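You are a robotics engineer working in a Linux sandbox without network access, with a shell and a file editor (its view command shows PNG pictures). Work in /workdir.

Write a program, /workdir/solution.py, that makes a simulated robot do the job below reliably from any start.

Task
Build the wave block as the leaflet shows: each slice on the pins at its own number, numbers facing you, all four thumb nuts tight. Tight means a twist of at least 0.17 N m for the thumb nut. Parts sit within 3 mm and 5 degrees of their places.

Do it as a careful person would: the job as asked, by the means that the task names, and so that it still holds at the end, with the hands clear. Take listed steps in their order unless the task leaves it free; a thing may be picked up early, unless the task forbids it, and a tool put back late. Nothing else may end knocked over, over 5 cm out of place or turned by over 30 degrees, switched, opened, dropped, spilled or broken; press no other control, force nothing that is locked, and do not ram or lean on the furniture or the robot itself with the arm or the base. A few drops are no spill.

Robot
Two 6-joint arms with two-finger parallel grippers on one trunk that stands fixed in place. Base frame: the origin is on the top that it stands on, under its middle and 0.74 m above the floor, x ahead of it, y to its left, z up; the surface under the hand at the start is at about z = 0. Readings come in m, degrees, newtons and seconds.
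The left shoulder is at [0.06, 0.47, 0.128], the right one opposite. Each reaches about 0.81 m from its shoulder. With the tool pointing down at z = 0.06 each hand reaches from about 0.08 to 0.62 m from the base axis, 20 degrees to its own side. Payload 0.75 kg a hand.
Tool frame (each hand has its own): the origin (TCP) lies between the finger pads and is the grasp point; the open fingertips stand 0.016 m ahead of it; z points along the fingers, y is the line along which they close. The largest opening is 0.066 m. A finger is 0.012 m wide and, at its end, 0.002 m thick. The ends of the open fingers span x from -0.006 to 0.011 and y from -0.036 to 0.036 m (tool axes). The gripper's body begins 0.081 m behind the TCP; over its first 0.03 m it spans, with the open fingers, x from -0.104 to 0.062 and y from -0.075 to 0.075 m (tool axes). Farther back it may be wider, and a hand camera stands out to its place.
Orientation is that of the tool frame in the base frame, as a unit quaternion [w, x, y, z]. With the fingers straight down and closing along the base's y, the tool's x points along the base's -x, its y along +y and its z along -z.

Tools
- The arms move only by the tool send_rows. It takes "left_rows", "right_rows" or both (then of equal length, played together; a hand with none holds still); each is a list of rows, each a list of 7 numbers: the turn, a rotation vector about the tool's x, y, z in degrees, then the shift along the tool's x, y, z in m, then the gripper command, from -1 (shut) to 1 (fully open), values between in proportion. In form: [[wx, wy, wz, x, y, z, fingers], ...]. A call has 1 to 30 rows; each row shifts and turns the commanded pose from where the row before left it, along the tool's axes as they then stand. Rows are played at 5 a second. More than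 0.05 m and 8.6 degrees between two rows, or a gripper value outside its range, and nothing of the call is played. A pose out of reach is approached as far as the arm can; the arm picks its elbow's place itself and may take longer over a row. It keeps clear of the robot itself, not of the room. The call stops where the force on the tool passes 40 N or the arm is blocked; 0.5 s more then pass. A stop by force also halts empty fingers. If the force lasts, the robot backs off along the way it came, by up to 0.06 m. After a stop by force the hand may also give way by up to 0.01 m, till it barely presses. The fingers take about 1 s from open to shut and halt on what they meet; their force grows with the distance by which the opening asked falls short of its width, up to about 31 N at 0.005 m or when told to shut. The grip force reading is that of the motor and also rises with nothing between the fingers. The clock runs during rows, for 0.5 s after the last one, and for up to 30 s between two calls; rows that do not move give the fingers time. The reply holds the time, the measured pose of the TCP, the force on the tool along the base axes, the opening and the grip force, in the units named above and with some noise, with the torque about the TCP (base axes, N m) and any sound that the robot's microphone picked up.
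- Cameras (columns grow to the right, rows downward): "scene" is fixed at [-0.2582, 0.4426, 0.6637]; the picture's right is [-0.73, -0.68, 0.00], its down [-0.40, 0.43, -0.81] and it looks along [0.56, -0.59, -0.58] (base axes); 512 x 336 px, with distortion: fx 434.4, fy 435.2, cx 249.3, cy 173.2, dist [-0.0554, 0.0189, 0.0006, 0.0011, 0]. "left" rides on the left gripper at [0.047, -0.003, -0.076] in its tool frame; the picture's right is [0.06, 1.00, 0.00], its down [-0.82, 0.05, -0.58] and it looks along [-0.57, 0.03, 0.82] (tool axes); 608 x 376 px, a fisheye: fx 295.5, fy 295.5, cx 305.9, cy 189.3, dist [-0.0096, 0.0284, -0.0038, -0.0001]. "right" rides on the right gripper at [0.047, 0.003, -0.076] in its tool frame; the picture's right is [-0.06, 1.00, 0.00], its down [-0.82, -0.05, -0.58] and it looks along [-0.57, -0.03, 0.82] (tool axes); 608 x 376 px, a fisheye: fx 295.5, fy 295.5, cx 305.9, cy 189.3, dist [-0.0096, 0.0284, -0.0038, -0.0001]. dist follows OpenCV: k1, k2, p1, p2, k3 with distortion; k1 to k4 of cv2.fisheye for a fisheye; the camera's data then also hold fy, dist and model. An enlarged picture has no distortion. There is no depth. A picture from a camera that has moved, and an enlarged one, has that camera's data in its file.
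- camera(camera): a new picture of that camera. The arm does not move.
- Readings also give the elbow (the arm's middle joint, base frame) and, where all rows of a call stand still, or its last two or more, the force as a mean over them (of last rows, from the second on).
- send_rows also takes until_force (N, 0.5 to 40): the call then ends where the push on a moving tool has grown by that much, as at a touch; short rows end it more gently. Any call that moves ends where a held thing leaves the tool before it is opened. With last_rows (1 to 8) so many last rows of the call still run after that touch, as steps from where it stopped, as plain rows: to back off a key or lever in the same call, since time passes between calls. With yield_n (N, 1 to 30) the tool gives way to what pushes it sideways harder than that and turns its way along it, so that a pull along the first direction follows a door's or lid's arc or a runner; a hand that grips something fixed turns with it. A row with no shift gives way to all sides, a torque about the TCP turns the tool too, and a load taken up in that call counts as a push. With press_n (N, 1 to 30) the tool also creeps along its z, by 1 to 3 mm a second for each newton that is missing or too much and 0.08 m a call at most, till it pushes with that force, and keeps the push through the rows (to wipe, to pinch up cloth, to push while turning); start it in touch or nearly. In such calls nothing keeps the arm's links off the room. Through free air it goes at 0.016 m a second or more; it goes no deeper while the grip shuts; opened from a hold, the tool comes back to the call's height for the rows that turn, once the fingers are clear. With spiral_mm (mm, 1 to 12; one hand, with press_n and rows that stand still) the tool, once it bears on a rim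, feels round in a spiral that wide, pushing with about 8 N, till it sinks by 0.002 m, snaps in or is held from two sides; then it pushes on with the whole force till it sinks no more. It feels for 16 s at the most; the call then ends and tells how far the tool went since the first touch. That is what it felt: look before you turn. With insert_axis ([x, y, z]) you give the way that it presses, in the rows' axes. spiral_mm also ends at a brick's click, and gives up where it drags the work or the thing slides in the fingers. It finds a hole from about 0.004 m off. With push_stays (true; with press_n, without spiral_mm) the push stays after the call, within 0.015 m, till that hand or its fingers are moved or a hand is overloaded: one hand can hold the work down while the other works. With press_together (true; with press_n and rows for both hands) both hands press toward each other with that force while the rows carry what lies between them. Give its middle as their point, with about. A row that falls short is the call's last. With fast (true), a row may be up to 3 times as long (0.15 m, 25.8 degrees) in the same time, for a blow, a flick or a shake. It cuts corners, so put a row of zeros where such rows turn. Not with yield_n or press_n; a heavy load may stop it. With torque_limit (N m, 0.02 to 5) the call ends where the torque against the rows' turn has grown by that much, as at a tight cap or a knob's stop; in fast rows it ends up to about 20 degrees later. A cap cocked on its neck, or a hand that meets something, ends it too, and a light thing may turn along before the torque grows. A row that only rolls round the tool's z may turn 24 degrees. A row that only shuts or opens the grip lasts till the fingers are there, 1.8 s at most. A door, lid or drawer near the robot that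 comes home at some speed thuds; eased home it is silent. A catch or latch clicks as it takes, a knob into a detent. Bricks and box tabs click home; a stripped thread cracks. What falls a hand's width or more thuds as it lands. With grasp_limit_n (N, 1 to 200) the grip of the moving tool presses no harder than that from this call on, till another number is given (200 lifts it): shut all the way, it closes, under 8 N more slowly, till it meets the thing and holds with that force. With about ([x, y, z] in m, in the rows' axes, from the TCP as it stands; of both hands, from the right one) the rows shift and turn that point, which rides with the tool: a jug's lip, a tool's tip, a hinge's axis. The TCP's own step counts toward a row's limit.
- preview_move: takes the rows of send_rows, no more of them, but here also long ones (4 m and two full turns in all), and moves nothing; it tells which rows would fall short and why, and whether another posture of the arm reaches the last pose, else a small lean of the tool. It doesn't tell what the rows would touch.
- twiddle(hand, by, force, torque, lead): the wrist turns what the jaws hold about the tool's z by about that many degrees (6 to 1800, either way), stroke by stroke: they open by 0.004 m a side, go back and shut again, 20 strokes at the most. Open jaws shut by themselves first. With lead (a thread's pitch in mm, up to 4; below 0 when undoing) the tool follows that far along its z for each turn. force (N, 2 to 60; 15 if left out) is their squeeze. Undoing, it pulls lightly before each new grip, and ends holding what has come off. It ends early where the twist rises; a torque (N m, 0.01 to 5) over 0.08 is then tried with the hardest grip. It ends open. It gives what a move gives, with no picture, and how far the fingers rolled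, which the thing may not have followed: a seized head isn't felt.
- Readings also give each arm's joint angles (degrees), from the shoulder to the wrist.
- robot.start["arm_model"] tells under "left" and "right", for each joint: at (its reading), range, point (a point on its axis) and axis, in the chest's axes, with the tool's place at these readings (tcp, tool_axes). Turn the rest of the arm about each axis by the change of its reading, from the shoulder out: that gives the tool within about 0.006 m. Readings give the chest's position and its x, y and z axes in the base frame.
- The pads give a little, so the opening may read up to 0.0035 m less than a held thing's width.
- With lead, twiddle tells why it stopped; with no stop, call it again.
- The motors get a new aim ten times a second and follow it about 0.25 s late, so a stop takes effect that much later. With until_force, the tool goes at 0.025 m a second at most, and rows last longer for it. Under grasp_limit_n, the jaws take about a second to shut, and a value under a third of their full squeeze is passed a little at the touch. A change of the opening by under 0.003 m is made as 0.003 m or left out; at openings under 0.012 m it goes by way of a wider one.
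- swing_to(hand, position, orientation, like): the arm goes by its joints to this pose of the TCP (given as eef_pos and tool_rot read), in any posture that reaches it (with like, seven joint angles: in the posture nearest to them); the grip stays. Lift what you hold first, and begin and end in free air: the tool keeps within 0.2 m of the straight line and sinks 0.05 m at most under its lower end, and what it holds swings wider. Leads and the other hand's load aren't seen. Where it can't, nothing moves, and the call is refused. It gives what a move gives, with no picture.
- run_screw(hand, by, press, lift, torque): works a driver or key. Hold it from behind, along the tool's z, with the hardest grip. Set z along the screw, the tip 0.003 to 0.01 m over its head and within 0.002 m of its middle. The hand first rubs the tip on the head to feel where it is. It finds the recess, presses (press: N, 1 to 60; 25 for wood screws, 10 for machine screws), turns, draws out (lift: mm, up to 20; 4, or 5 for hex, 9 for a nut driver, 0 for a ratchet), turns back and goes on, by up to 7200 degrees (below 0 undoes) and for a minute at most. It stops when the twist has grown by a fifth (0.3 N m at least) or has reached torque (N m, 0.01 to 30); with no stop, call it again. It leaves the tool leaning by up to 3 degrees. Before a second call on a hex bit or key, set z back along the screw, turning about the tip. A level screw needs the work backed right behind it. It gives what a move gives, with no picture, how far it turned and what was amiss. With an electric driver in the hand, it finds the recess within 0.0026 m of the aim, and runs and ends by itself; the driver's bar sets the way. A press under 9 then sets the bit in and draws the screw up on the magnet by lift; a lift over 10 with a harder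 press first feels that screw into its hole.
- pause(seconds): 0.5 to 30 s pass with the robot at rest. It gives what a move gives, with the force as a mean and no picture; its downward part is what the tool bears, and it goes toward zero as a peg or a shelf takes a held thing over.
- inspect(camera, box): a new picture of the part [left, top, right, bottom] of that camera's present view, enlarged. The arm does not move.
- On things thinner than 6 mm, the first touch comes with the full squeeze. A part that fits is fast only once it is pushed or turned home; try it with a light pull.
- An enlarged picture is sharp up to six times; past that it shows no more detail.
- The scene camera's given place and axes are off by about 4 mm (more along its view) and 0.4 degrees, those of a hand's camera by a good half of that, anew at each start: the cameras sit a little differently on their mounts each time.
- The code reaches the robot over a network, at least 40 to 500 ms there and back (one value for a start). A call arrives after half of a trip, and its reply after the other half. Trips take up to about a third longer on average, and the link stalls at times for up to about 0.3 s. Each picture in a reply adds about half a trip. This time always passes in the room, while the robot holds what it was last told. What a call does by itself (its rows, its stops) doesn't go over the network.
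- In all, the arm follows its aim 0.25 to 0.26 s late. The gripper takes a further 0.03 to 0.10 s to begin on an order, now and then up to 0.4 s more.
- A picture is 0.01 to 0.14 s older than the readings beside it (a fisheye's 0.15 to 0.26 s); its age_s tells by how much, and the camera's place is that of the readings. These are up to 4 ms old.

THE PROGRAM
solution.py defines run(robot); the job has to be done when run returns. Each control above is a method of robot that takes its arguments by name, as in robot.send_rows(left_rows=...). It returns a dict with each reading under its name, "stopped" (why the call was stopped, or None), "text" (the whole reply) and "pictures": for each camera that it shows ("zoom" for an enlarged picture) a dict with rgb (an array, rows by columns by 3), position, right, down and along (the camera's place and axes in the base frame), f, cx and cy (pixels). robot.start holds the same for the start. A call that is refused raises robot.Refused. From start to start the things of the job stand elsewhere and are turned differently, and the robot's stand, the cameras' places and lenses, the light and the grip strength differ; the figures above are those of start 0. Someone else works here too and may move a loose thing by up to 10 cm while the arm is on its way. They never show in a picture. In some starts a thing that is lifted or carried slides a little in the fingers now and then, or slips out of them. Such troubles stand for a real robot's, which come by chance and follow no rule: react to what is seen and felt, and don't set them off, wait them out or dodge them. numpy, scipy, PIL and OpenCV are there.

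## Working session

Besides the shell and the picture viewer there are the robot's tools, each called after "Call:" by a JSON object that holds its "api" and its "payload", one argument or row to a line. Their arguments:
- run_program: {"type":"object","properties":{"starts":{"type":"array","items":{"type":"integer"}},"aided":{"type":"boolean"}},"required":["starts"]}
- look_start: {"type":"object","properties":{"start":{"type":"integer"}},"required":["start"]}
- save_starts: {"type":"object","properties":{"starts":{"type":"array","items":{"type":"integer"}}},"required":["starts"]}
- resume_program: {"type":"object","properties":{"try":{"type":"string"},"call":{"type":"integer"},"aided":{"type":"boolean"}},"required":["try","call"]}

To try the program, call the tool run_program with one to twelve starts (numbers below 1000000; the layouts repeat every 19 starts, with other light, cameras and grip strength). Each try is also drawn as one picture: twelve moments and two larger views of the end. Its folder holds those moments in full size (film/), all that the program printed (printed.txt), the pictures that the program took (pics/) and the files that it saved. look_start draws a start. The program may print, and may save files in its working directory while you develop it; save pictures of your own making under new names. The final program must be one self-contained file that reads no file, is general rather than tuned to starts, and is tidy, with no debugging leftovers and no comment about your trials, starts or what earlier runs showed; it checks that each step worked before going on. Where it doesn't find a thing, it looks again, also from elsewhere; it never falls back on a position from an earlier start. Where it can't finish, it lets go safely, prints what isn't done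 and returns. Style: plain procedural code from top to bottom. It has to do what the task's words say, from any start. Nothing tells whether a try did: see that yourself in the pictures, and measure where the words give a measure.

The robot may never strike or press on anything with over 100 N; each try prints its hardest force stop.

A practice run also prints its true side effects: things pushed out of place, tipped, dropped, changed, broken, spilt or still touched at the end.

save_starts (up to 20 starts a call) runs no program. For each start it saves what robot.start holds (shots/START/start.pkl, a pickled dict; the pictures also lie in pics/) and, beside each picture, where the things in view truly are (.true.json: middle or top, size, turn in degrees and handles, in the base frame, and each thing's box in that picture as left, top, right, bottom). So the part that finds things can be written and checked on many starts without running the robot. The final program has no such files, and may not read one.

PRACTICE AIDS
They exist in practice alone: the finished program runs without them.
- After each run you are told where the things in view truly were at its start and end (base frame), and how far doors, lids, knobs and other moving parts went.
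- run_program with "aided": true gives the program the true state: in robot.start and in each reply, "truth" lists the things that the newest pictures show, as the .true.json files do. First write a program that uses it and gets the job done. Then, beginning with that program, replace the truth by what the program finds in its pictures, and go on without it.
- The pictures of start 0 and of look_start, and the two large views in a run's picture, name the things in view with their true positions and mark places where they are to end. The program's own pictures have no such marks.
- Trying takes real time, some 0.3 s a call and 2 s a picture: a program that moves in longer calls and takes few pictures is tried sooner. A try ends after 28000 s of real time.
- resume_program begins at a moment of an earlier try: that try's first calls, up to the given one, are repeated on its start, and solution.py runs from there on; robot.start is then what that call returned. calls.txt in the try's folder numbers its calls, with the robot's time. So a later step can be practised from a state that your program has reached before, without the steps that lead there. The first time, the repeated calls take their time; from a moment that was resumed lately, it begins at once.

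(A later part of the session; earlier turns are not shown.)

```bash
cd /workdir && cat src/30_fit.py src/40_arm.py
```

```text
# ---------------------------------------------------------------- fitting shapes to pictures

def make_view(picture, pose):
    lens = {key: picture[key] for key in ("f", "fy", "cx", "cy", "dist", "model") if key in picture}
    image = cv2.GaussianBlur(np.asarray(picture["rgb"], np.float32), (0, 0), 0.7)
    rows, columns = np.indices(image.shape[:2])
    clear = np.zeros(image.shape[:2], np.uint8)
    clear[3:-3, 3:-3] = 1
    if lens.get("model") == "fisheye":
        clear[np.hypot(columns - lens["cx"], rows - lens["cy"]) > 1.08 * lens["f"]] = 0
    return {"lens": lens, "image": image, "clear": clear, "pose": pose}


def visible_edges(view, shape, pose, blockers):
    """The shape's edge points that the view can see: own-frame points, pixels and pixel normals."""
    eye = view["pose"][:3, 3]
    points, tangents = outline_points(shape, carry(inverse(pose), eye))
    placed = carry(pose, points)
    pixels = pixels_of(view, placed)
    keep = sample(view["clear"], pixels, True) > 0
    keep[keep] = ~hidden(placed[keep], eye, [(shape["solids"], pose)], -0.00015)
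    keep[keep] = ~hidden(placed[keep], eye, blockers, -0.00015)
    points, pixels = points[keep], pixels[keep]
    along = pixels_of(view, carry(pose, points + tangents[keep] * 1e-4)) - pixels
    span = np.linalg.norm(along, axis=1) * np.linalg.norm(placed[keep] - eye, axis=1) / view["lens"]["f"]
    keep = span > 0.15e-4
    return points[keep], pixels[keep], unit(along[keep]) @ np.array([[0.0, 1.0], [-1.0, 0.0]])


def edge_profiles(view, pixels, normals, reach):
    """Offsets along the normals and the contrast of an edge at each of them."""
    offsets = np.arange(-math.ceil(reach * 2) - 2, math.ceil(reach * 2) + 3) * 0.5
    line = pixels[:, None] + offsets[:, None] * normals[:, None]
    aside = (normals @ np.array([[0.0, 1.0], [-1.0, 0.0]]))[:, None]
    colours = sum(sample(view["image"], line + shift * aside) for shift in (-0.8, 0.8)) / 2
    change = np.linalg.norm(colours[:, 2:] - colours[:, :-2], axis=2)
    return offsets[1:-1], change, colours[:, 1:-1].mean(2)


def find_edges(view, pixels, normals, reach):
    """For each pixel, the offset to the likeliest edge within reach, and how clear it is (0 to 1)."""
    offsets, change, brightness = edge_profiles(view, pixels, normals, reach)
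    inner = change[:, 1:-1]
    peak = (inner >= change[:, :-2]) & (inner > change[:, 2:])
    clarity = np.clip((inner - 1.5) / (0.07 * brightness[:, 1:-1] + 2.5), 0, None)
    clarity = peak * clarity / (1 + clarity)
    best = np.argmax(clarity ** 2 * np.exp(-(offsets[1:-1] / reach) ** 2), axis=1)
    index = np.arange(len(pixels))
    before, top, after = change[index, best], change[index, best + 1], change[index, best + 2]
    fine = np.clip((after - before) / (2 * (2 * top - before - after) + 1e-9), -0.5, 0.5)
    return offsets[best + 1] + 0.5 * fine, clarity[index, best]


def edge_slopes(view, points, normals, pose):
    """How the edge points move along their normals for a small step of the pose in its own frame."""
    placed = carry(pose, points)
    pixels = pixels_of(view, placed)
    slopes = np.stack([np.sum((pixels_of(view, placed + 1e-5 * pose[:3, axis]) - pixels) * normals, 1)
                       for axis in range(3)], 1) / 1e-5
    return np.hstack([slopes, np.cross(points, slopes)])


def fit_pose(views, shape, guess, sigma, blockers=(), reaches=(6, 4, 2.5, 1.5, 1.5), start=None):
    """Fit a shape's edges to the views, with sigma as the doubt about the guess in its own frame.

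    Returns the pose, the share of edge points that met an edge, their count and the fit's weight.
    """
    pose = guess if start is None else start
    weight, support, count = np.zeros((6, 6)), 0.0, 0
    for reach in reaches:
        slopes, offsets, clarity = [], [], []
        for view in views:
            points, pixels, normals = visible_edges(view, shape, pose, blockers)
            scale = view["lens"]["f"] / 300
            offset, clear = find_edges(view, pixels, normals, reach * scale ** 0.8)
            slopes.append(edge_slopes(view, points, normals, pose) / scale ** 0.5)
            offsets.append(offset / scale ** 0.5)
            clarity.append(clear)
        slopes, offsets, clarity = np.vstack(slopes), np.concatenate(offsets), np.concatenate(clarity)
        count = len(offsets)
        if count < 8:
            return {"pose": pose, "support": 0.0, "count": count, "weight": np.zeros((6, 6))}
        drift, step = step_of(inverse(guess) @ pose), np.zeros(6)
        for width in np.array([0.8, 0.5, 0.35, 0.3]) * reach:
            trust = clarity ** 2 / (1 + ((offsets - slopes @ step) / width) ** 2) ** 2 / (0.35 * reach) ** 2
            weight = slopes.T @ (slopes * trust[:, None])
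            step = np.linalg.solve(weight + np.diag(sigma ** -2.0), slopes.T @ (trust * offsets) - drift / sigma ** 2)
        pose = pose @ pose_of(step)
        support = float(np.mean(np.minimum(clarity * 2, 1) * np.exp(-((offsets - slopes @ step) / 0.9) ** 2)))
    return {"pose": pose, "support": support, "count": count, "weight": weight}



# ---------------------------------------------------------------- the arms

def pointing(yaw, lean=0.0, side=0.0):
    """Tool axes: straight down with the camera looking along yaw, then leant back and to the side."""
    return turn("z", yaw) @ turn("y", lean) @ turn("x", side) @ DOWN


def arm_points(arm, joints):
    """Elbow, wrist and the tool's pose for these joint angles."""
    rotation = turn("z", joints[0]) @ turn("y", joints[1])
    elbow = arm["shoulder"] + rotation @ UPPER_ARM
    rotation = rotation @ turn("y", joints[2])
    wrist = elbow + rotation[:, 2] * FOREARM
    rotation = rotation @ turn("z", joints[3]) @ turn("y", joints[4]) @ turn("z", joints[5])
    return elbow, wrist, frame(wrist + rotation[:, 2] * WRIST_TO_TCP, rotation)


def solve_joints(arm, pose):
    """Joint angles with the elbow up that put the tool there, or None beyond the arm's length."""
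    x, y, z = pose[:3, 3] - pose[:3, 2] * WRIST_TO_TCP - arm["shoulder"]
    upper, crook = math.hypot(UPPER_ARM[0], UPPER_ARM[2]), math.atan2(UPPER_ARM[0], UPPER_ARM[2])
    span = math.sqrt(x * x + y * y + z * z)
    if not 0.05 < span < upper + FOREARM:
        return None
    swing = math.degrees(math.atan2(y, x))
    rise = math.acos((upper ** 2 + span ** 2 - FOREARM ** 2) / (2 * upper * span))
    shoulder = math.degrees(math.atan2(math.hypot(x, y), z) - rise - crook)
    elbow = math.degrees(math.acos((span ** 2 - upper ** 2 - FOREARM ** 2) / (2 * upper * FOREARM)) + crook)
    rest = (turn("z", swing) @ turn("y", shoulder + elbow)).T @ pose[:3, :3]
    wrist = math.atan2(rest[1, 2], rest[0, 2]), math.acos(min(1.0, rest[2, 2])), math.atan2(rest[2, 1], -rest[2, 0])
    return np.array([swing, shoulder, elbow, *np.degrees(wrist)])


def tool_at(arm, joints):
    """Where the fingers truly are at these joint readings."""
    return arm_points(arm, joints + arm["offsets"])[2] @ arm["tweak"]


def joints_for(arm, pose, margin=0.0):
    """The joint readings at which the fingers truly are at this pose, or None out of reach."""
    joints = solve_joints(arm, pose @ inverse(arm["tweak"]))
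    if joints is None:
        return None
    joints = joints - arm["offsets"]
    return joints if np.all(joints > JOINT_LOW + margin) and np.all(joints < JOINT_HIGH - margin) else None


def take_readings(job, reply):
    for hand, arm in job["arms"].items():
        w, x, y, z = reply[hand + "_tool_rot"]
        arm["read"] = frame(reply[hand + "_eef_pos"], Rotation.from_quat([x, y, z, w]).as_matrix())
        arm["joints"] = solve_joints(arm, arm["read"])
        arm["pose"] = tool_at(arm, arm["joints"])
        arm["gap"] = reply[hand + "_finger_gap"]
        arm["force"] = np.array(reply.get(hand + "_mean force", reply[hand + "_wrist_force"]))
        arm["torque"] = np.array(reply[hand + "_torque"])


def new_arm(start, hand):
    chest = frame(start["chest position"], np.array(start["chest axes"]).T)
    return {"hand": hand, "shoulder": carry(chest, start["arm_model"][hand]["point"][1]),
            "offsets": np.zeros(6), "tweak": np.eye(4), "mount": np.eye(4), "bias": -JOINT_SAG,
            "grip": 1.0, "held": None, "sightings": []}


def resume_aim(arm):
    """Take the motors' aim to be the one that holds the arm where it rests."""
    arm["aim"] = arm_points(arm, arm["joints"] + arm["bias"])[2]


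def rows_between(start, end, grip, count):
    step = step_of(inverse(start) @ end) / count
    return [[*map(float, np.degrees(step[3:])), *map(float, rotation_of(step[3:] * index).T @ step[:3]), float(grip)]
            for index in range(count)]


def aims_along(arm, path):
    """The motors' aims for a path of joint angles: led by the friction that each joint will meet."""
    aims, before = [], arm["joints"]
    for joints in path:
        lead = JOINT_FRICTION * np.clip((joints - before) / 0.1, -1, 1)
        aims.append(arm_points(arm, joints + arm["bias"] + lead)[2])
        before = joints
    return aims


def play(job, paths, still=0, free=True, **options):
    """Lead each hand that has a path through its joint angles; returns why it stopped, or None."""
    arms = [job["arms"][hand] for hand in paths]
    rows = {arm["hand"]: [] for arm in arms}
    for aims in zip(*(aims_along(arm, paths[arm["hand"]]) for arm in arms)):
        sizes = [apart(arm["aim"], aim) for arm, aim in zip(arms, aims)]
        count = max(int(max(shift / ROW_SHIFT, angle / ROW_TURN)) + 1 for shift, angle in sizes)
        for arm, aim in zip(arms, aims):
            rows[arm["hand"]] += rows_between(arm["aim"], aim, arm["grip"], count)
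            arm["aim"] = aim
    for arm in arms:
        rows[arm["hand"]] += [[0.0] * 6 + [float(arm["grip"])]] * still
    for first in range(0, len(rows[arms[0]["hand"]]), ROWS_PER_CALL):
        batch = {hand + "_rows": part[first:first + ROWS_PER_CALL] for hand, part in rows.items()}
        reply = job["robot"].send_rows(**batch, **options)
        take_readings(job, reply)
        if reply["stopped"]:
            for arm in arms:
                resume_aim(arm)
            return reply["stopped"]
    for arm in arms if free else ():
        miss = np.clip(paths[arm["hand"]][-1] - arm["joints"], -1.0, 1.0)
        arm["bias"] = np.clip(arm["bias"] + 0.5 * miss, -3.0, 3.0)
    return None


def joint_line(arm, start, end, shift=0.04, angle=7.0):
    """Evenly spaced joint angles after start and up to end, about one row apart."""
    poses = [arm_points(arm, start + (end - start) * share)[2] for share in np.linspace(0, 1, 7)]
    sizes = np.array([apart(first, second) for first, second in zip(poses, poses[1:])])
    count = int(6 * (sizes / [shift, angle]).max()) + 1
    return [start + (end - start) * (index + 1) / count for index in range(count)]


def blend(start, end, share):
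    step = step_of(inverse(start) @ end)
    return start @ pose_of(step * share)


def straight_line(arm, start, end, count, margin=0.0):
    """Joint angles along a straight way of the tool, or None if the arm can't follow it."""
    path = [joints_for(arm, blend(start, end, (index + 1) / count), margin) for index in range(count)]
    if any(joints is None for joints in path):
        return None
    first = joints_for(arm, start, -4.0)
    return None if first is None or np.abs(np.diff([first] + path, axis=0)).max() > 60 else path


def glide(job, goals, pace=0.012, **options):
    """Move the hands straight to their goals, by about pace (m) a row; returns why they stopped, or None."""
    arms = [job["arms"][hand] for hand in goals]
    sizes = [apart(arm["pose"], goals[arm["hand"]]) for arm in arms]
    count = max(int(max(shift / pace, angle / 5.0)) + 1 for shift, angle in sizes)
    paths = {arm["hand"]: straight_line(arm, arm["pose"], goals[arm["hand"]], count, -3.0) for arm in arms}
    if any(path is None for path in paths.values()):
        return "out of reach"
    return play(job, paths, **options)


def settle(job, goals, shift=0.0006, angle=0.4, tries=4):
    """Nudge the hands till the readings put them at their goals; returns whether they are."""
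    for attempt in range(tries + 1):
        sizes = [apart(job["arms"][hand]["pose"], goal) for hand, goal in goals.items()]
        if all(size[0] < shift and size[1] < angle for size in sizes):
            return True
        if attempt == tries or glide(job, goals, still=1):
            return False


def set_gap(job, hands, gap, rows=1, **options):
    """Open or shut the fingers where they are; a gap of 0 grips with the whole force."""
    for hand in hands:
        job["arms"][hand]["grip"] = float(np.clip(2 * gap / FULL_GAP - 1, -1, 1))
    still = {hand + "_rows": [[0.0] * 6 + [job["arms"][hand]["grip"]]] * rows for hand in hands}
    take_readings(job, job["robot"].send_rows(**still, **options))
```

```bash
cd /workdir && cat src/50_camera.py src/60_find.py
```

```text
# ---------------------------------------------------------------- the hands' cameras

def paint(view, solids, pose, mask, value, grow):
    for solid in solids:
        corners = solid["corners"]
        chords = corners[:, None, None] + (corners[:, None] - corners[:, None, None]) * np.linspace(0, 0.5, 3)[:, None]
        pixels = pixels_of(view, carry(pose, chords.reshape(-1, 3))).clip(-3000, 3000)
        hull = cv2.convexHull(np.round(pixels).astype(np.int32))
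        cv2.fillConvexPoly(mask, hull, value)
        if grow:
            cv2.polylines(mask, [hull], True, value, 2 * grow + 1)


def picture_pose(picture):
    axes = np.array([picture["right"], picture["down"], picture["along"]]).T
    return frame(picture["position"], Rotation.from_matrix(axes).as_matrix())


def place_view(arm, view):
    """Set the view's pose in the room from the readings at which it was taken."""
    view["tool"] = tool_at(arm, view["joints"])
    view["pose"] = view["tool"] @ arm["mount"] @ view["in_tool"]


def hand_view(arm, picture):
    pose = picture_pose(picture)
    read = frame(pose[:3, 3] - arm["read"][:3, :3] @ arm["camera"][:3, 3], arm["read"][:3, :3])
    view = make_view(picture, pose)
    view.update(hand=arm["hand"], gap=arm["gap"], joints=solve_joints(arm, read), in_tool=inverse(read) @ pose)
    place_view(arm, view)
    return view


def mask_fingers(view):
    paint(view, finger_solids(view["gap"]), view["tool"], view["clear"], 0, round(view["lens"]["f"] / 200))
    return view


def mount_camera(arm, picture):
    """Find how the camera sits on the hand from the fingers in its picture."""
    arm["lens"] = make_view(picture, np.eye(4))["lens"]
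    arm["camera"] = inverse(arm["read"]) @ picture_pose(picture)
    arm["mount"] = np.eye(4)
    view = hand_view(arm, picture)
    fit = fit_pose([view], finger_shape(arm["gap"]), view["tool"], spread(1.7, 0.25), reaches=(12, 8, 5, 3, 2, 1.5))
    arm["mount"] = inverse(fit["pose"]) @ view["tool"]
    return fit["support"]


def look(job, hand):
    picture = job["robot"].camera(camera=hand)["pictures"][hand]
    return mask_fingers(hand_view(job["arms"][hand], picture))


def camera_at(arm, tool):
    """A view without a picture, to tell what the camera would see with the tool at this pose."""
    return {"lens": arm["lens"], "pose": tool @ arm["mount"] @ arm["camera"]}


def look_closely(job, hand, points, border=12):
    """An enlarged picture of these points, or None if they are out of view."""
    arm = job["arms"][hand]
    pixels = pixels_of(camera_at(arm, arm["pose"]), np.asarray(points))
    middle, half = (pixels.max(0) + pixels.min(0)) / 2, np.maximum(np.ptp(pixels, axis=0) / 2 + border, 36)
    size = np.array(PICTURE_SIZE)
    low, high = np.clip(middle - half, 0, size), np.clip(middle + half, 0, size)
    if np.any(high - low < 30):
        return None
    picture = job["robot"].inspect(camera=hand, box=[int(value) for value in (*low, *high)])["pictures"]["zoom"]
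    return mask_fingers(hand_view(arm, picture))


def viewpoint(target, yaw, lean, distance, ahead=13.0):
    """The tool pose from which the target is seen this many degrees ahead of the fingers' direction."""
    axes = pointing(yaw, lean)
    sight = axes @ turn("y", -ahead)[:, 2]
    return frame(np.asarray(target) - distance * sight - axes @ CAMERA_PLACE, axes)


# ---------------------------------------------------------------- the plate, and the arms' errors

def level_grid(x0, x1, y0, y1, z, cell):
    xs, ys = np.meshgrid(np.arange(x0, x1, cell), np.arange(y0, y1, cell), indexing="ij")
    return np.stack([xs, ys, np.full_like(xs, z)], -1)


def plate_guesses(view):
    """Poses at which two rows of dark dots in the view match the plate's pins."""
    cell = 0.002
    grid = level_grid(0.0, 0.6, -0.6, 0.4, PLATE_HEIGHT + PIN_HEIGHT / 2, cell)
    grey = view["image"].mean(2)
    around = cv2.morphologyEx(grey, cv2.MORPH_CLOSE, cv2.getStructuringElement(cv2.MORPH_ELLIPSE, (15, 15)))
    dark = np.clip(1 - grey / (around + 10) - 0.3, 0, None) * view["clear"]
    dark = cv2.GaussianBlur(sample(dark.astype(np.float32), pixels_of(view, grid)), (0, 0), 1.2)
    pins = np.array([(pin_x(n), y, 0) for n in range(1, 13) for y in (-ROW_HALF_SPACING, ROW_HALF_SPACING)])
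    guesses = []
    for yaw in np.arange(-120, -59, 2.0):
        for scale in (0.95, 1.0, 1.05):
            pattern = np.zeros((141, 141), np.float32)
            for shift, value in ((0, 1.0), (-0.5, -0.5), (0.5, -0.5)):
                cells = carry(upright(0, 0, 0, yaw), pins + [shift * PIN_PITCH, 0, 0])[:, :2] * scale / cell + 70
                np.add.at(pattern, tuple(np.round(cells).astype(int).T), value)
            score = cv2.filter2D(dark, -1, pattern, borderType=cv2.BORDER_CONSTANT)
            best = np.unravel_index(np.argmax(score), score.shape)
            guesses.append((score[best], upright(*grid[best][:2], 0, yaw)))
    best = max(guesses, key=lambda guess: guess[0])[1]
    return [best @ frame((shift * PIN_PITCH, 0, 0)) for shift in (0, -1, 1, -2, 2)]


def sight_plate(job, view):
    """Fit the plate in a view and keep the fit for the calibration; returns whether it was seen."""
    arm, shape = job["arms"][view["hand"]], job["shapes"]["plate"]
    fits = []
    if len(arm["sightings"]) >= 2:
        fits.append(fit_pose([view], shape, job["plate"], spread(6, 1.5), reaches=(7, 5, 3, 2, 1.5)))
    if len(arm["sightings"]) < 4 and not (fits and fits[0]["support"] > 0.6):
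        fits += [fit_pose([view], shape, guess, spread(10, 4), reaches=(6, 5, 4, 3, 2, 1.5))
                 for guess in plate_guesses(view)]
    fit = max(fits, key=lambda fit: fit["support"])
    if fit["support"] < 0.55 or fit["count"] < 150:
        return False
    doubt = np.linalg.inv(0.2 * fit["weight"] + np.eye(6)) + np.diag(spread(0.4, 0.1) ** 2)
    arm["sightings"].append({"joints": view["joints"], "plate": inverse(view["tool"]) @ fit["pose"],
                             "scale": np.linalg.inv(np.linalg.cholesky(doubt))})
    if job["plate"] is None:
        job["plate"] = upright(*fit["pose"][:2, 3], 0, yaw_of(fit["pose"]))
    calibrate(job)
    return True


def calibrate(job):
    """Find the joints' offsets and the plate's place that agree best with all sightings."""
    arms = list(job["arms"].values())
    doubts = np.concatenate([[0.8, 1.5, 1.5, 3.0, 3.0, 3.0], spread(1.0, 0.25)])

    def misfits(values):
        job["plate"] = upright(values[-3] / 1000, values[-2] / 1000, 0, values[-1])
        errors = [values[:-3]]
        for arm, own in zip(arms, values[:-3].reshape(-1, 12) * doubts):
            arm["offsets"], arm["tweak"] = own[:6], pose_of(own[6:])
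            errors += [seen["scale"] @ step_of(inverse(tool_at(arm, seen["joints"]) @ seen["plate"]) @ job["plate"])
                       for seen in arm["sightings"]]
        return np.concatenate(errors)

    start = [np.concatenate([arm["offsets"], step_of(arm["tweak"])]) / doubts for arm in arms]
    start = np.concatenate(start + [job["plate"][:2, 3] * 1000, [yaw_of(job["plate"])]])
    misfits(least_squares(misfits, start, loss="soft_l1", f_scale=2.0, ftol=1e-4, max_nfev=12).x)
    for arm in arms:
        arm["pose"] = tool_at(arm, arm["joints"])

# ---------------------------------------------------------------- finding the parts

def tones_of(colours):
    """Red against blue, green against both, and brightness, all as logarithms."""
    red, green, blue = np.moveaxis(np.log(colours + 4), -1, 0)
    return np.stack([red - blue, green - (red + blue) / 2, green], -1)


def learn_table_tone(job, hand):
    """The commonest colour that this hand's camera has seen around the plate is the table's."""
    grid = level_grid(0.08, 0.5, -0.5, 0.3, 0, 0.004)
    grid = grid[~np.all(np.abs(carry(inverse(job["plate"]), grid)[..., :2]) < (0.2, 0.08), axis=-1)]
    tones = []
    for view in job["views"]:
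        if view["hand"] == hand:
            pixels = pixels_of(view, grid)
            tones.append(tones_of(sample(view["image"], pixels)[sample(view["clear"], pixels, True) > 0]))
    tones = np.vstack(tones)
    tone = np.median(tones, axis=0)
    for width in (0.15, 0.08, 0.05):
        tone = np.median(tones[np.abs(tones[:, 0] - tone[0]) < width], axis=0)
    job["arms"][hand]["table tone"] = tone.astype(np.float32)


def colour_maps(job, view):
    """For each pixel, how surely it shows the bare table, something red and something of brass."""
    if "colours" not in view:
        warmth, green, light = np.moveaxis(tones_of(view["image"]) - job["arms"][view["hand"]]["table tone"], -1, 0)
        smooth = cv2.GaussianBlur(warmth, (0, 0), 1.0)
        table = np.clip(np.minimum((0.06 - smooth) / 0.03, (smooth + 0.12) / 0.05), 0, 1)
        table *= np.clip((light + 0.65) / 0.2, 0, 1) * (np.abs(green) < 0.1)
        table = cv2.morphologyEx(table, cv2.MORPH_OPEN, np.ones((3, 3), np.uint8))
        warm = np.clip((warmth - 0.6) / 0.3, 0, 1)
        maps = np.dstack([table, warm * (green < -0.1), warm * (green > 0.05), np.ones_like(table)])
        view["colours"] = np.round(maps * view["clear"][..., None] * 255).astype(np.uint8)
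    return view["colours"]


def gather(job, views, grid):
    """For each point: how surely it is free, how red and how brassy it looks, and how often it was seen."""
    free, sums = np.zeros(grid.shape[:-1], np.float32), np.zeros(grid.shape[:-1] + (4,), np.float32)
    for view in views:
        seen = sample(colour_maps(job, view), pixels_of(view, grid)) / np.float32(255)
        free = np.maximum(free, seen[..., 0])
        sums += seen
    shares = sums[..., :3] / np.maximum(sums[..., 3:], 1)
    return 0.7 * free + 0.3 * np.minimum(2 * shares[..., 0], 1), shares[..., 1], shares[..., 2], sums[..., 3]


def block_pattern(half_x, half_y, yaw, rim_weight=0.8):
    """Weights that average a block's footprint and take off the average of a rim around it."""
    reach = int((math.hypot(half_x, half_y) + 0.012) / MAP_CELL)
    cells = (np.indices((2 * reach + 1,) * 2).transpose(1, 2, 0) - reach) * MAP_CELL
    local = np.abs(cells @ turn("z", yaw)[:2, :2])
    beyond = np.maximum(local[..., 0] - half_x, local[..., 1] - half_y)
    inside, rim = np.clip(0.3 - beyond / MAP_CELL, 0, 1), (beyond > 0.002) & (beyond < 0.009)
    return (inside / inside.sum() - rim_weight * rim / rim.sum()).astype(np.float32)


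def likely_places(grid, layers, yaws, least, most=30):
    """The best places of a stack of blocks; a layer is (map, weight, half_x, half_y, shift along y)."""
    scores = []
    for yaw in yaws:
        score = 0
        for occupied, weight, half_x, half_y, shift in layers:
            match = cv2.filter2D(occupied, -1, block_pattern(half_x, half_y, yaw), borderType=cv2.BORDER_REPLICATE)
            score = score + weight * np.roll(match, np.round(turn("z", yaw)[:2, 1] * -shift / MAP_CELL).astype(int), (0, 1))
        scores.append(score)
    best, which = np.max(scores, axis=0), np.argmax(scores, axis=0)
    peaks = np.argwhere((best >= cv2.dilate(best, np.ones((7, 7), np.uint8))) & (best > least))
    places = [(best[x, y], upright(*grid[x, y, :2], 0, yaws[which[x, y]])) for x, y in peaks]
    return sorted(places, key=lambda place: -place[0])[:most]


def bodies_of(parts, but=None):
    return [(part["shape"]["solids"], part["pose"]) for part in parts if part is not but]


def best_views(views, shape, pose, blockers, count):
    """The views that show most of a thing at this pose, and largest."""
    points = carry(pose, shape["points"][::4])
    rated = []
    for view in views:
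        eye = view["pose"][:3, 3]
        seen = sample(view["clear"], pixels_of(view, points), True) > 0
        if seen.mean() > 0.3:
            share = np.mean(seen & ~hidden(points, eye, blockers))
            sight = eye - pose[:3, 3]
            rated.append((share ** 2 * view["lens"]["f"] * sight[2] / (sight @ sight), share, view))
    return [view for _, share, view in sorted(rated, key=lambda rate: -rate[0])[:count] if share > 0.3]


def fit_in_views(views, shape, guess, blockers, sigma):
    """One pose for all good views, then each view's own; returns the pose, its support and the own fits."""
    views = best_views(views, shape, guess, blockers, 4)
    if not views:
        return guess, 0.0, []
    pose = fit_pose(views, shape, guess, sigma, blockers, (6, 4, 3, 2))["pose"]
    fits = [(view, fit_pose([view], shape, pose, spread(1.2, 0.5), blockers, (2.5, 1.5))) for view in views]
    supports = sorted(fit["support"] * min(1.0, fit["count"] / 25) for _, fit in fits)
    return pose, float(np.mean(supports[-2:])), [(view, fit["pose"]) for view, fit in fits]


def number_pattern(number):
    """The print on a slice's top, in cells of 1 mm over x and y, without the outermost millimetre."""
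    canvas = np.zeros((176, 72), np.float32)
    text = str(number)
    size = 1.0 if len(text) == 1 else 0.76
    for index, figure in enumerate(text):
        middle = (9 + 7.4 * (index - (len(text) - 1) / 2), 9)
        strokes = [np.round((np.array(stroke) * size + middle) * 4 - 0.5).astype(np.int32) for stroke in FIGURES[figure]]
        cv2.polylines(canvas, strokes, False, 1.0, round(8 * size))
    pattern = cv2.GaussianBlur(cv2.resize(canvas, (18, 44), interpolation=cv2.INTER_AREA), (0, 0), 0.6).T[1:-1, 1:-1]
    return pattern if number % 3 == 2 else -pattern


def number_scores(job, view, pose, blockers):
    """How well the top of a slice at this pose matches each number, as it stands and turned round."""
    scores = np.zeros((12, 2))
    grid = level_grid(-0.0075, 0.008, -0.0205, 0.021, 0, 0.001)
    for number in range(1, 13):
        grid[..., 2] = np.interp(grid[..., 0], (-SLICE_HALF_THICKNESS, SLICE_HALF_THICKNESS), WAVE[number - 1:number + 1])
        pattern = number_pattern(number)
        for flip in (0, 1):
            points = carry(pose @ upright(0, 0, 0, 180 * flip), grid)
            pixels = pixels_of(view, points)
            seen = sample(view["clear"], pixels, True) > 0
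            if seen[:, :18].mean() < 0.7 or hidden(points[8, 4:14:3], view["pose"][:3, 3], blockers).any():
                continue
            tones = tones_of(sample(view["image"], pixels)[seen]) - job["arms"][view["hand"]]["table tone"]
            match = np.corrcoef(tones[:, 2] + 1e-6 * pattern[seen], pattern[seen])[0, 1]
            scores[number - 1, flip] = match - 2 * max(abs(np.median(tones[:, 0]) - SLICE_WARMTH[number % 3]) - 0.06, 0)
    return scores


def new_part(job, kind, pose, number=None):
    return {"kind": kind, "number": number, "shape": job["shapes"][number or kind], "pose": pose, "place": None}


def name_of(part):
    return f"slice {part['number']}" if part["number"] else f"a {part['kind']}"


def overlap(first, second, depth):
    """Whether two parts would run into each other by more than this depth."""
    for one, other in ((first, second), (second, first)):
        corners = np.vstack([solid["corners"] for solid in one["shape"]["solids"]])
        inner = corners.mean(0) + np.linspace(0, 0.9, 10)[:, None, None] * (corners - corners.mean(0))
        points = carry(inverse(other["pose"]) @ one["pose"], inner.reshape(-1, 3))
        for solid in other["shape"]["solids"]:
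            if np.any((points @ solid["planes"][:, :3].T + solid["planes"][:, 3]).max(1) < -depth):
                return True
    return False


def candidates_in(job, views, area):
    """Kinds and rough poses of what may lie in an area (x0, x1, y0, y1), the likeliest first."""
    grid = level_grid(*area, 0, MAP_CELL).astype(np.float32)
    free, red, brass, seen = gather(job, views, grid + np.float32([0, 0, 0.009]))
    low, high = (1 - free) * (seen > 0.5), 1 - gather(job, views, grid + np.float32([0, 0, 0.04]))[0]
    yaws = np.arange(0, 180, 7.5)
    stacks = {
        "slice": ([(low, 0.5, SLICE_HALF_THICKNESS, SLICE_HALF_FOOT, 0),
                   (high, 0.5, SLICE_HALF_THICKNESS, SLICE_HALF_BODY, 0)], yaws),
        "spacer": ([(low * (1 - red), 1.0, SPACER_HALF_WIDTH, SPACER_HALF_LENGTH, 0),
                    (high, -0.4, SLICE_HALF_THICKNESS, SLICE_HALF_BODY, 0)], yaws),
        "bar": ([(red, 1.0, BAR_HALF_WIDTH, BAR_HALF_LENGTH, 0)], np.arange(0, 180, 2.0)),
        "nut": ([(brass, 1.0, 0.85 * NUT_RADIUS, 0.85 * NUT_RADIUS, 0)], [0.0]),
    }
    found = [(score, kind, pose) for kind, (layers, turns) in stacks.items()
             for score, pose in likely_places(grid, layers, turns, 0.3, 2 * KIT[kind] + 8)]
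    return sorted(found, key=lambda candidate: -candidate[0])


def examine(job, views, kind, guess, others):
    """A part of this kind fitted near the guess, with the support that the views give it."""
    part, blockers = new_part(job, kind, guess), bodies_of(others)
    part["pose"], support, fits = fit_in_views(views, part["shape"], guess, blockers, spread((4, 6, 0.8), (0.2, 0.2, 5)))
    if kind == "slice" and support > 0.4:
        scores = np.sort([number_scores(job, view, pose, blockers) for view, pose in fits], axis=0)[-2:].mean(0)
        index, flip = np.unravel_index(np.argmax(scores), scores.shape)
        part = new_part(job, kind, part["pose"] @ upright(0, 0, 0, 180 * flip), int(index) + 1)
        support = min(support, scores.max())
    note('  cand', kind, part['number'], part['pose'][:3,3]*1000, yaw_of(part['pose']), float(support), len(fits))
    return dict(part, support=support)


def lacking(parts, kind):
    return KIT[kind] - sum(part["kind"] == kind for part in parts)


def search(job, views, area, known):
    """The parts that these views show in an area, besides the known ones."""
    found, candidates = [], candidates_in(job, views, area)
    jogs = [upright(x, y, 0, yaw) for x, y, yaw in ((0, 0, 0), (0.005, 0, 0), (-0.005, 0, 0), (0, 0.008, 0),
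                                                    (0, -0.008, 0), (0, 0, 12), (0, 0, -12))]
    for tries, least in ((jogs[:1], 0.72), (jogs, 0.6)):
        for _, kind, guess in candidates:
            others = known + found + job["fixtures"]
            if not lacking(others, kind) or any(overlap(new_part(job, kind, guess), other, 0.005) for other in others):
                continue
            part = max((examine(job, views, kind, guess @ jog, others) for jog in tries), key=lambda part: part["support"])
            taken = part["number"] and any(other["number"] == part["number"] for other in others)
            if part["support"] > least and not taken and not any(overlap(part, other, 0.002) for other in others):
                found.append(part)
    return found


def find_leaflet(job, views):
    """The leaflet behind the plate as a fixture, or None."""
    grid = level_grid(0.3, 0.8, -0.6, 0.3, 0.002, MAP_CELL).astype(np.float32)
    occupied = cv2.morphologyEx(1 - gather(job, views, grid)[0], cv2.MORPH_CLOSE, np.ones((3, 3), np.uint8))
    layers = [(occupied, 0.5, LEAFLET_HALF_WIDTH, depth, depth) for depth in (0.02, 0.05)]
    shape, best = job["shapes"]["leaflet"], (0.35, None)
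    for _, guess in likely_places(grid, layers, np.arange(-120, -59, 2.0), 0.3, 1):
        fit = fit_pose(views, shape, guess, spread((8, 8, 0.5), (1, 0.2, 2)), (), (8, 6, 4, 3))
        note('  leaflet', guess[:2,3], fit['pose'][:2,3], yaw_of(fit['pose']), fit['support'])
        if fit["support"] > best[0]:
            best = fit["support"], new_part(job, "leaflet", upright(*fit["pose"][:2, 3], 0, yaw_of(fit["pose"])))
    return best[1]
```

```bash
cd /workdir && cat t4.py t11.py t12.py mont.py; ls runs runs/006_start0 v; ls start0/pics
```

```text
exec(open('dev.py').read()); exec(open('x1.py').read()); note=lambda *a:None
def load(d):
    R=Replay(d); job=new_job(R); V=[]
    for i,e in enumerate(R.log):
        if e['call']=='camera':
            h=e['args']['camera']; V.append(mask_fingers(hand_view(job['arms'][h],R.get(i)['pictures'][h])))
        elif 'reply' in e and 't' in e['reply']: take_readings(job,e['reply'])
    return job,V
if __name__=='__main__':
  for d in sorted(glob.glob('runs/006*')):
    job,V=load(d); t=time.time(); ok=''
    for v in V:
        place_view(job['arms'][v['hand']],v); ok+='x' if sight_plate(job,v) else '.'
    for v in V: place_view(job['arms'][v['hand']],v)
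    print(d,ok,round(time.time()-t,1),job['plate'][:2,3]*1000,round(yaw_of(job['plate']),1))
    for a in job['arms'].values():
        E=np.array([s['scale']@step_of(inverse(tool_at(a,s['joints'])@s['plate'])@job['plate']) for s in a['sightings']])
        print('   ',a['offsets'],step_of(a['tweak'])/spread(1,1),np.linalg.norm(E,axis=1).round(1))
    job.pop('robot'); job['views']=V; pickle.dump(job,open(d+'/cal.pkl','wb'))
exec(open('dev.py').read())
for s in map(int,sys.argv[2:]):
    ECHO=sys.argv[1]=='v'
    if not ECHO: note=lambda *a:None
    job=pickle.load(open(f'runs/006_start{s}/cal.pkl','rb')); t=time.time(); job['shapes']=kit_shapes()
    for h in HANDS: learn_table_tone(job,h)
    L=find_leaflet(job,job['views']); job['fixtures']=[new_part(job,'plate',job['plate'])]+([L] if L else [])
    P=search(job,job['views'],WORK_AREA,[]); T=true_slices(s)
    print(s,'leaflet',L and L['pose'][:2,3],{k:sum(p['kind']==k for p in P) for k in KIT},round(time.time()-t,1),'min support',{k:round(min([p['support'] for p in P if p['kind']==k],default=0),2) for k in KIT})
    print('   ',[(p['number'],round(apart(p['pose'],T[p['number']])[0]*1000,1),round(apart(p['pose'],T[p['number']])[1])) for p in sorted(P,key=lambda p:p['number'] or 0) if p['number']])
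exec(open('dev.py').read()); ims=[]
for s,n,sh in ((1,10,(-2,0)),(3,10,(-9,0)),(8,1,(-9,0)),(13,1,(-4,-1))):
    job=pickle.load(open(f'runs/006_start{s}/cal.pkl','rb')); job['shapes']=kit_shapes()
    for h in HANDS: learn_table_tone(job,h)
    T=true_slices(s); T={k:frame((sh[0]/1000,sh[1]/1000,0))@T[k] for k in T}; O=[new_part(job,'slice',T[k],k) for k in T if k!=n]
    C=[c for c in candidates_in(job,job['views'],(0.15,0.45,-0.6,-0.3)) if c[1]=='slice' and apart(c[2],T[n])[0]<0.03]
    print(s,T[n][:2,3]*1000,yaw_of(T[n]),[(round(float(c[0]),2),c[2][:2,3]*1000,round(yaw_of(c[2]))) for c in C])
    p=examine(job,job['views'],'slice',T[n],O)
    for v in best_views(job['views'],p['shape'],p['pose'],bodies_of(O),4):
        u=pixels_of(v,T[n][:3,3]+[0,0,0.03]).astype(int); im=np.pad(draw(v,[(p['shape'],p['pose'])],2,bodies_of(O)),((160,160),(160,160),(0,0))); ims.append(im[2*u[1]:2*u[1]+320,2*u[0]:2*u[0]+320])
mont(ims,'v/a.png',4)
import sys, cv2, numpy as np
def mont(files, out, cols=2, scale=1.0, label=True):
    ims=[]
    for f in files:
        im=cv2.imread(f) if isinstance(f,str) else f
        if scale!=1: im=cv2.resize(im,None,fx=scale,fy=scale,interpolation=cv2.INTER_CUBIC)
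        im=im.copy()
        if label and isinstance(f,str): cv2.putText(im,f[-30:],(3,12),cv2.FONT_HERSHEY_SIMPLEX,0.4,(0,255,255),1)
        ims.append(im)
    h=max(i.shape[0] for i in ims); w=max(i.shape[1] for i in ims)
    rows=(len(ims)+cols-1)//cols
    M=np.zeros((rows*h,cols*w,3),np.uint8)
    for k,i in enumerate(ims):
        M[(k//cols)*h:(k//cols)*h+i.shape[0],(k%cols)*w:(k%cols)*w+i.shape[1]]=i
    cv2.imwrite(out,M)
if __name__=='__main__':
    mont(sys.argv[4:],sys.argv[1],int(sys.argv[2]),float(sys.argv[3]))
runs:
002_start2
003_start10
003_start2
003_start7
004_start11
004_start7
004_start8
005_start2
006_start0
006_start1
006_start13
006_start17
006_start18
006_start3
006_start5
006_start8

runs/006_start0:
cal.pkl
calls.txt
film
film.png
log.pkl
notes.txt
pics
printed.txt
solution.py

v:
a.png
b.png
c.png
d.png
000_left.json
000_left.png
000_right.json
000_right.png
000_scene.json
000_scene.png
```

View /workdir/start0/pics/000_scene.png

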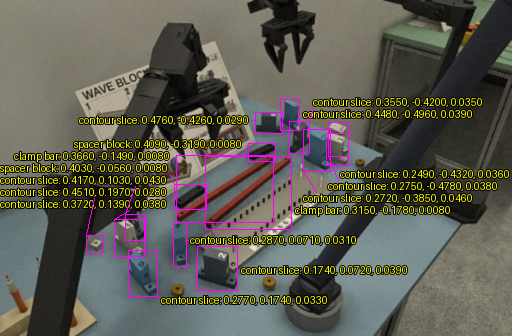

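```bash
cd /workdir && ls runs/006_start1/pics/*.png | head -40; python3 mont.py v/a.png 3 0.9 $(ls runs/006_start1/pics/*right.png | sed -n '2,13p'); cat runs/006_start1/calls.txt | head -30
```

```text
runs/006_start1/pics/000_left.png
runs/006_start1/pics/000_right.png
runs/006_start1/pics/000_scene.png
runs/006_start1/pics/004_right.png
runs/006_start1/pics/006_right.png
runs/006_start1/pics/008_right.png
runs/006_start1/pics/011_right.png
runs/006_start1/pics/013_right.png
runs/006_start1/pics/015_right.png
runs/006_start1/pics/018_right.png
runs/006_start1/pics/020_right.png
runs/006_start1/pics/022_right.png
runs/006_start1/pics/025_right.png
runs/006_start1/pics/027_right.png
runs/006_start1/pics/030_right.png
runs/006_start1/pics/032_right.png
runs/006_start1/pics/034_right.png
runs/006_start1/pics/038_left.png
runs/006_start1/pics/041_left.png
runs/006_start1/pics/043_left.png
runs/006_start1/pics/046_left.png
runs/006_start1/pics/048_left.png
runs/006_start1/pics/050_left.png
runs/006_start1/pics/053_left.png
runs/006_start1/pics/055_left.png
runs/006_start1/pics/058_left.png
runs/006_start1/pics/060_left.png
runs/006_start1/pics/062_left.png
runs/006_start1/pics/065_left.png
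1 3.9 s send_rows
2 5.3 s send_rows
3 5.4 s camera
4 7.0 s send_rows
5 7.1 s camera
6 10.2 s send_rows
7 10.3 s camera
8 11.7 s send_rows
9 11.8 s camera
10 13.4 s send_rows
11 13.5 s camera
12 15.2 s send_rows
13 15.3 s camera
14 18.5 s send_rows
15 18.6 s camera
16 20.4 s send_rows
17 20.5 s camera
18 23.0 s send_rows
19 23.1 s camera
20 24.5 s send_rows
21 24.6 s camera
22 26.1 s send_rows
23 26.2 s camera
24 29.6 s send_rows
25 29.7 s camera
26 31.2 s send_rows
27 31.3 s camera
28 32.7 s send_rows
29 32.8 s camera
30 36.3 s send_rows
```

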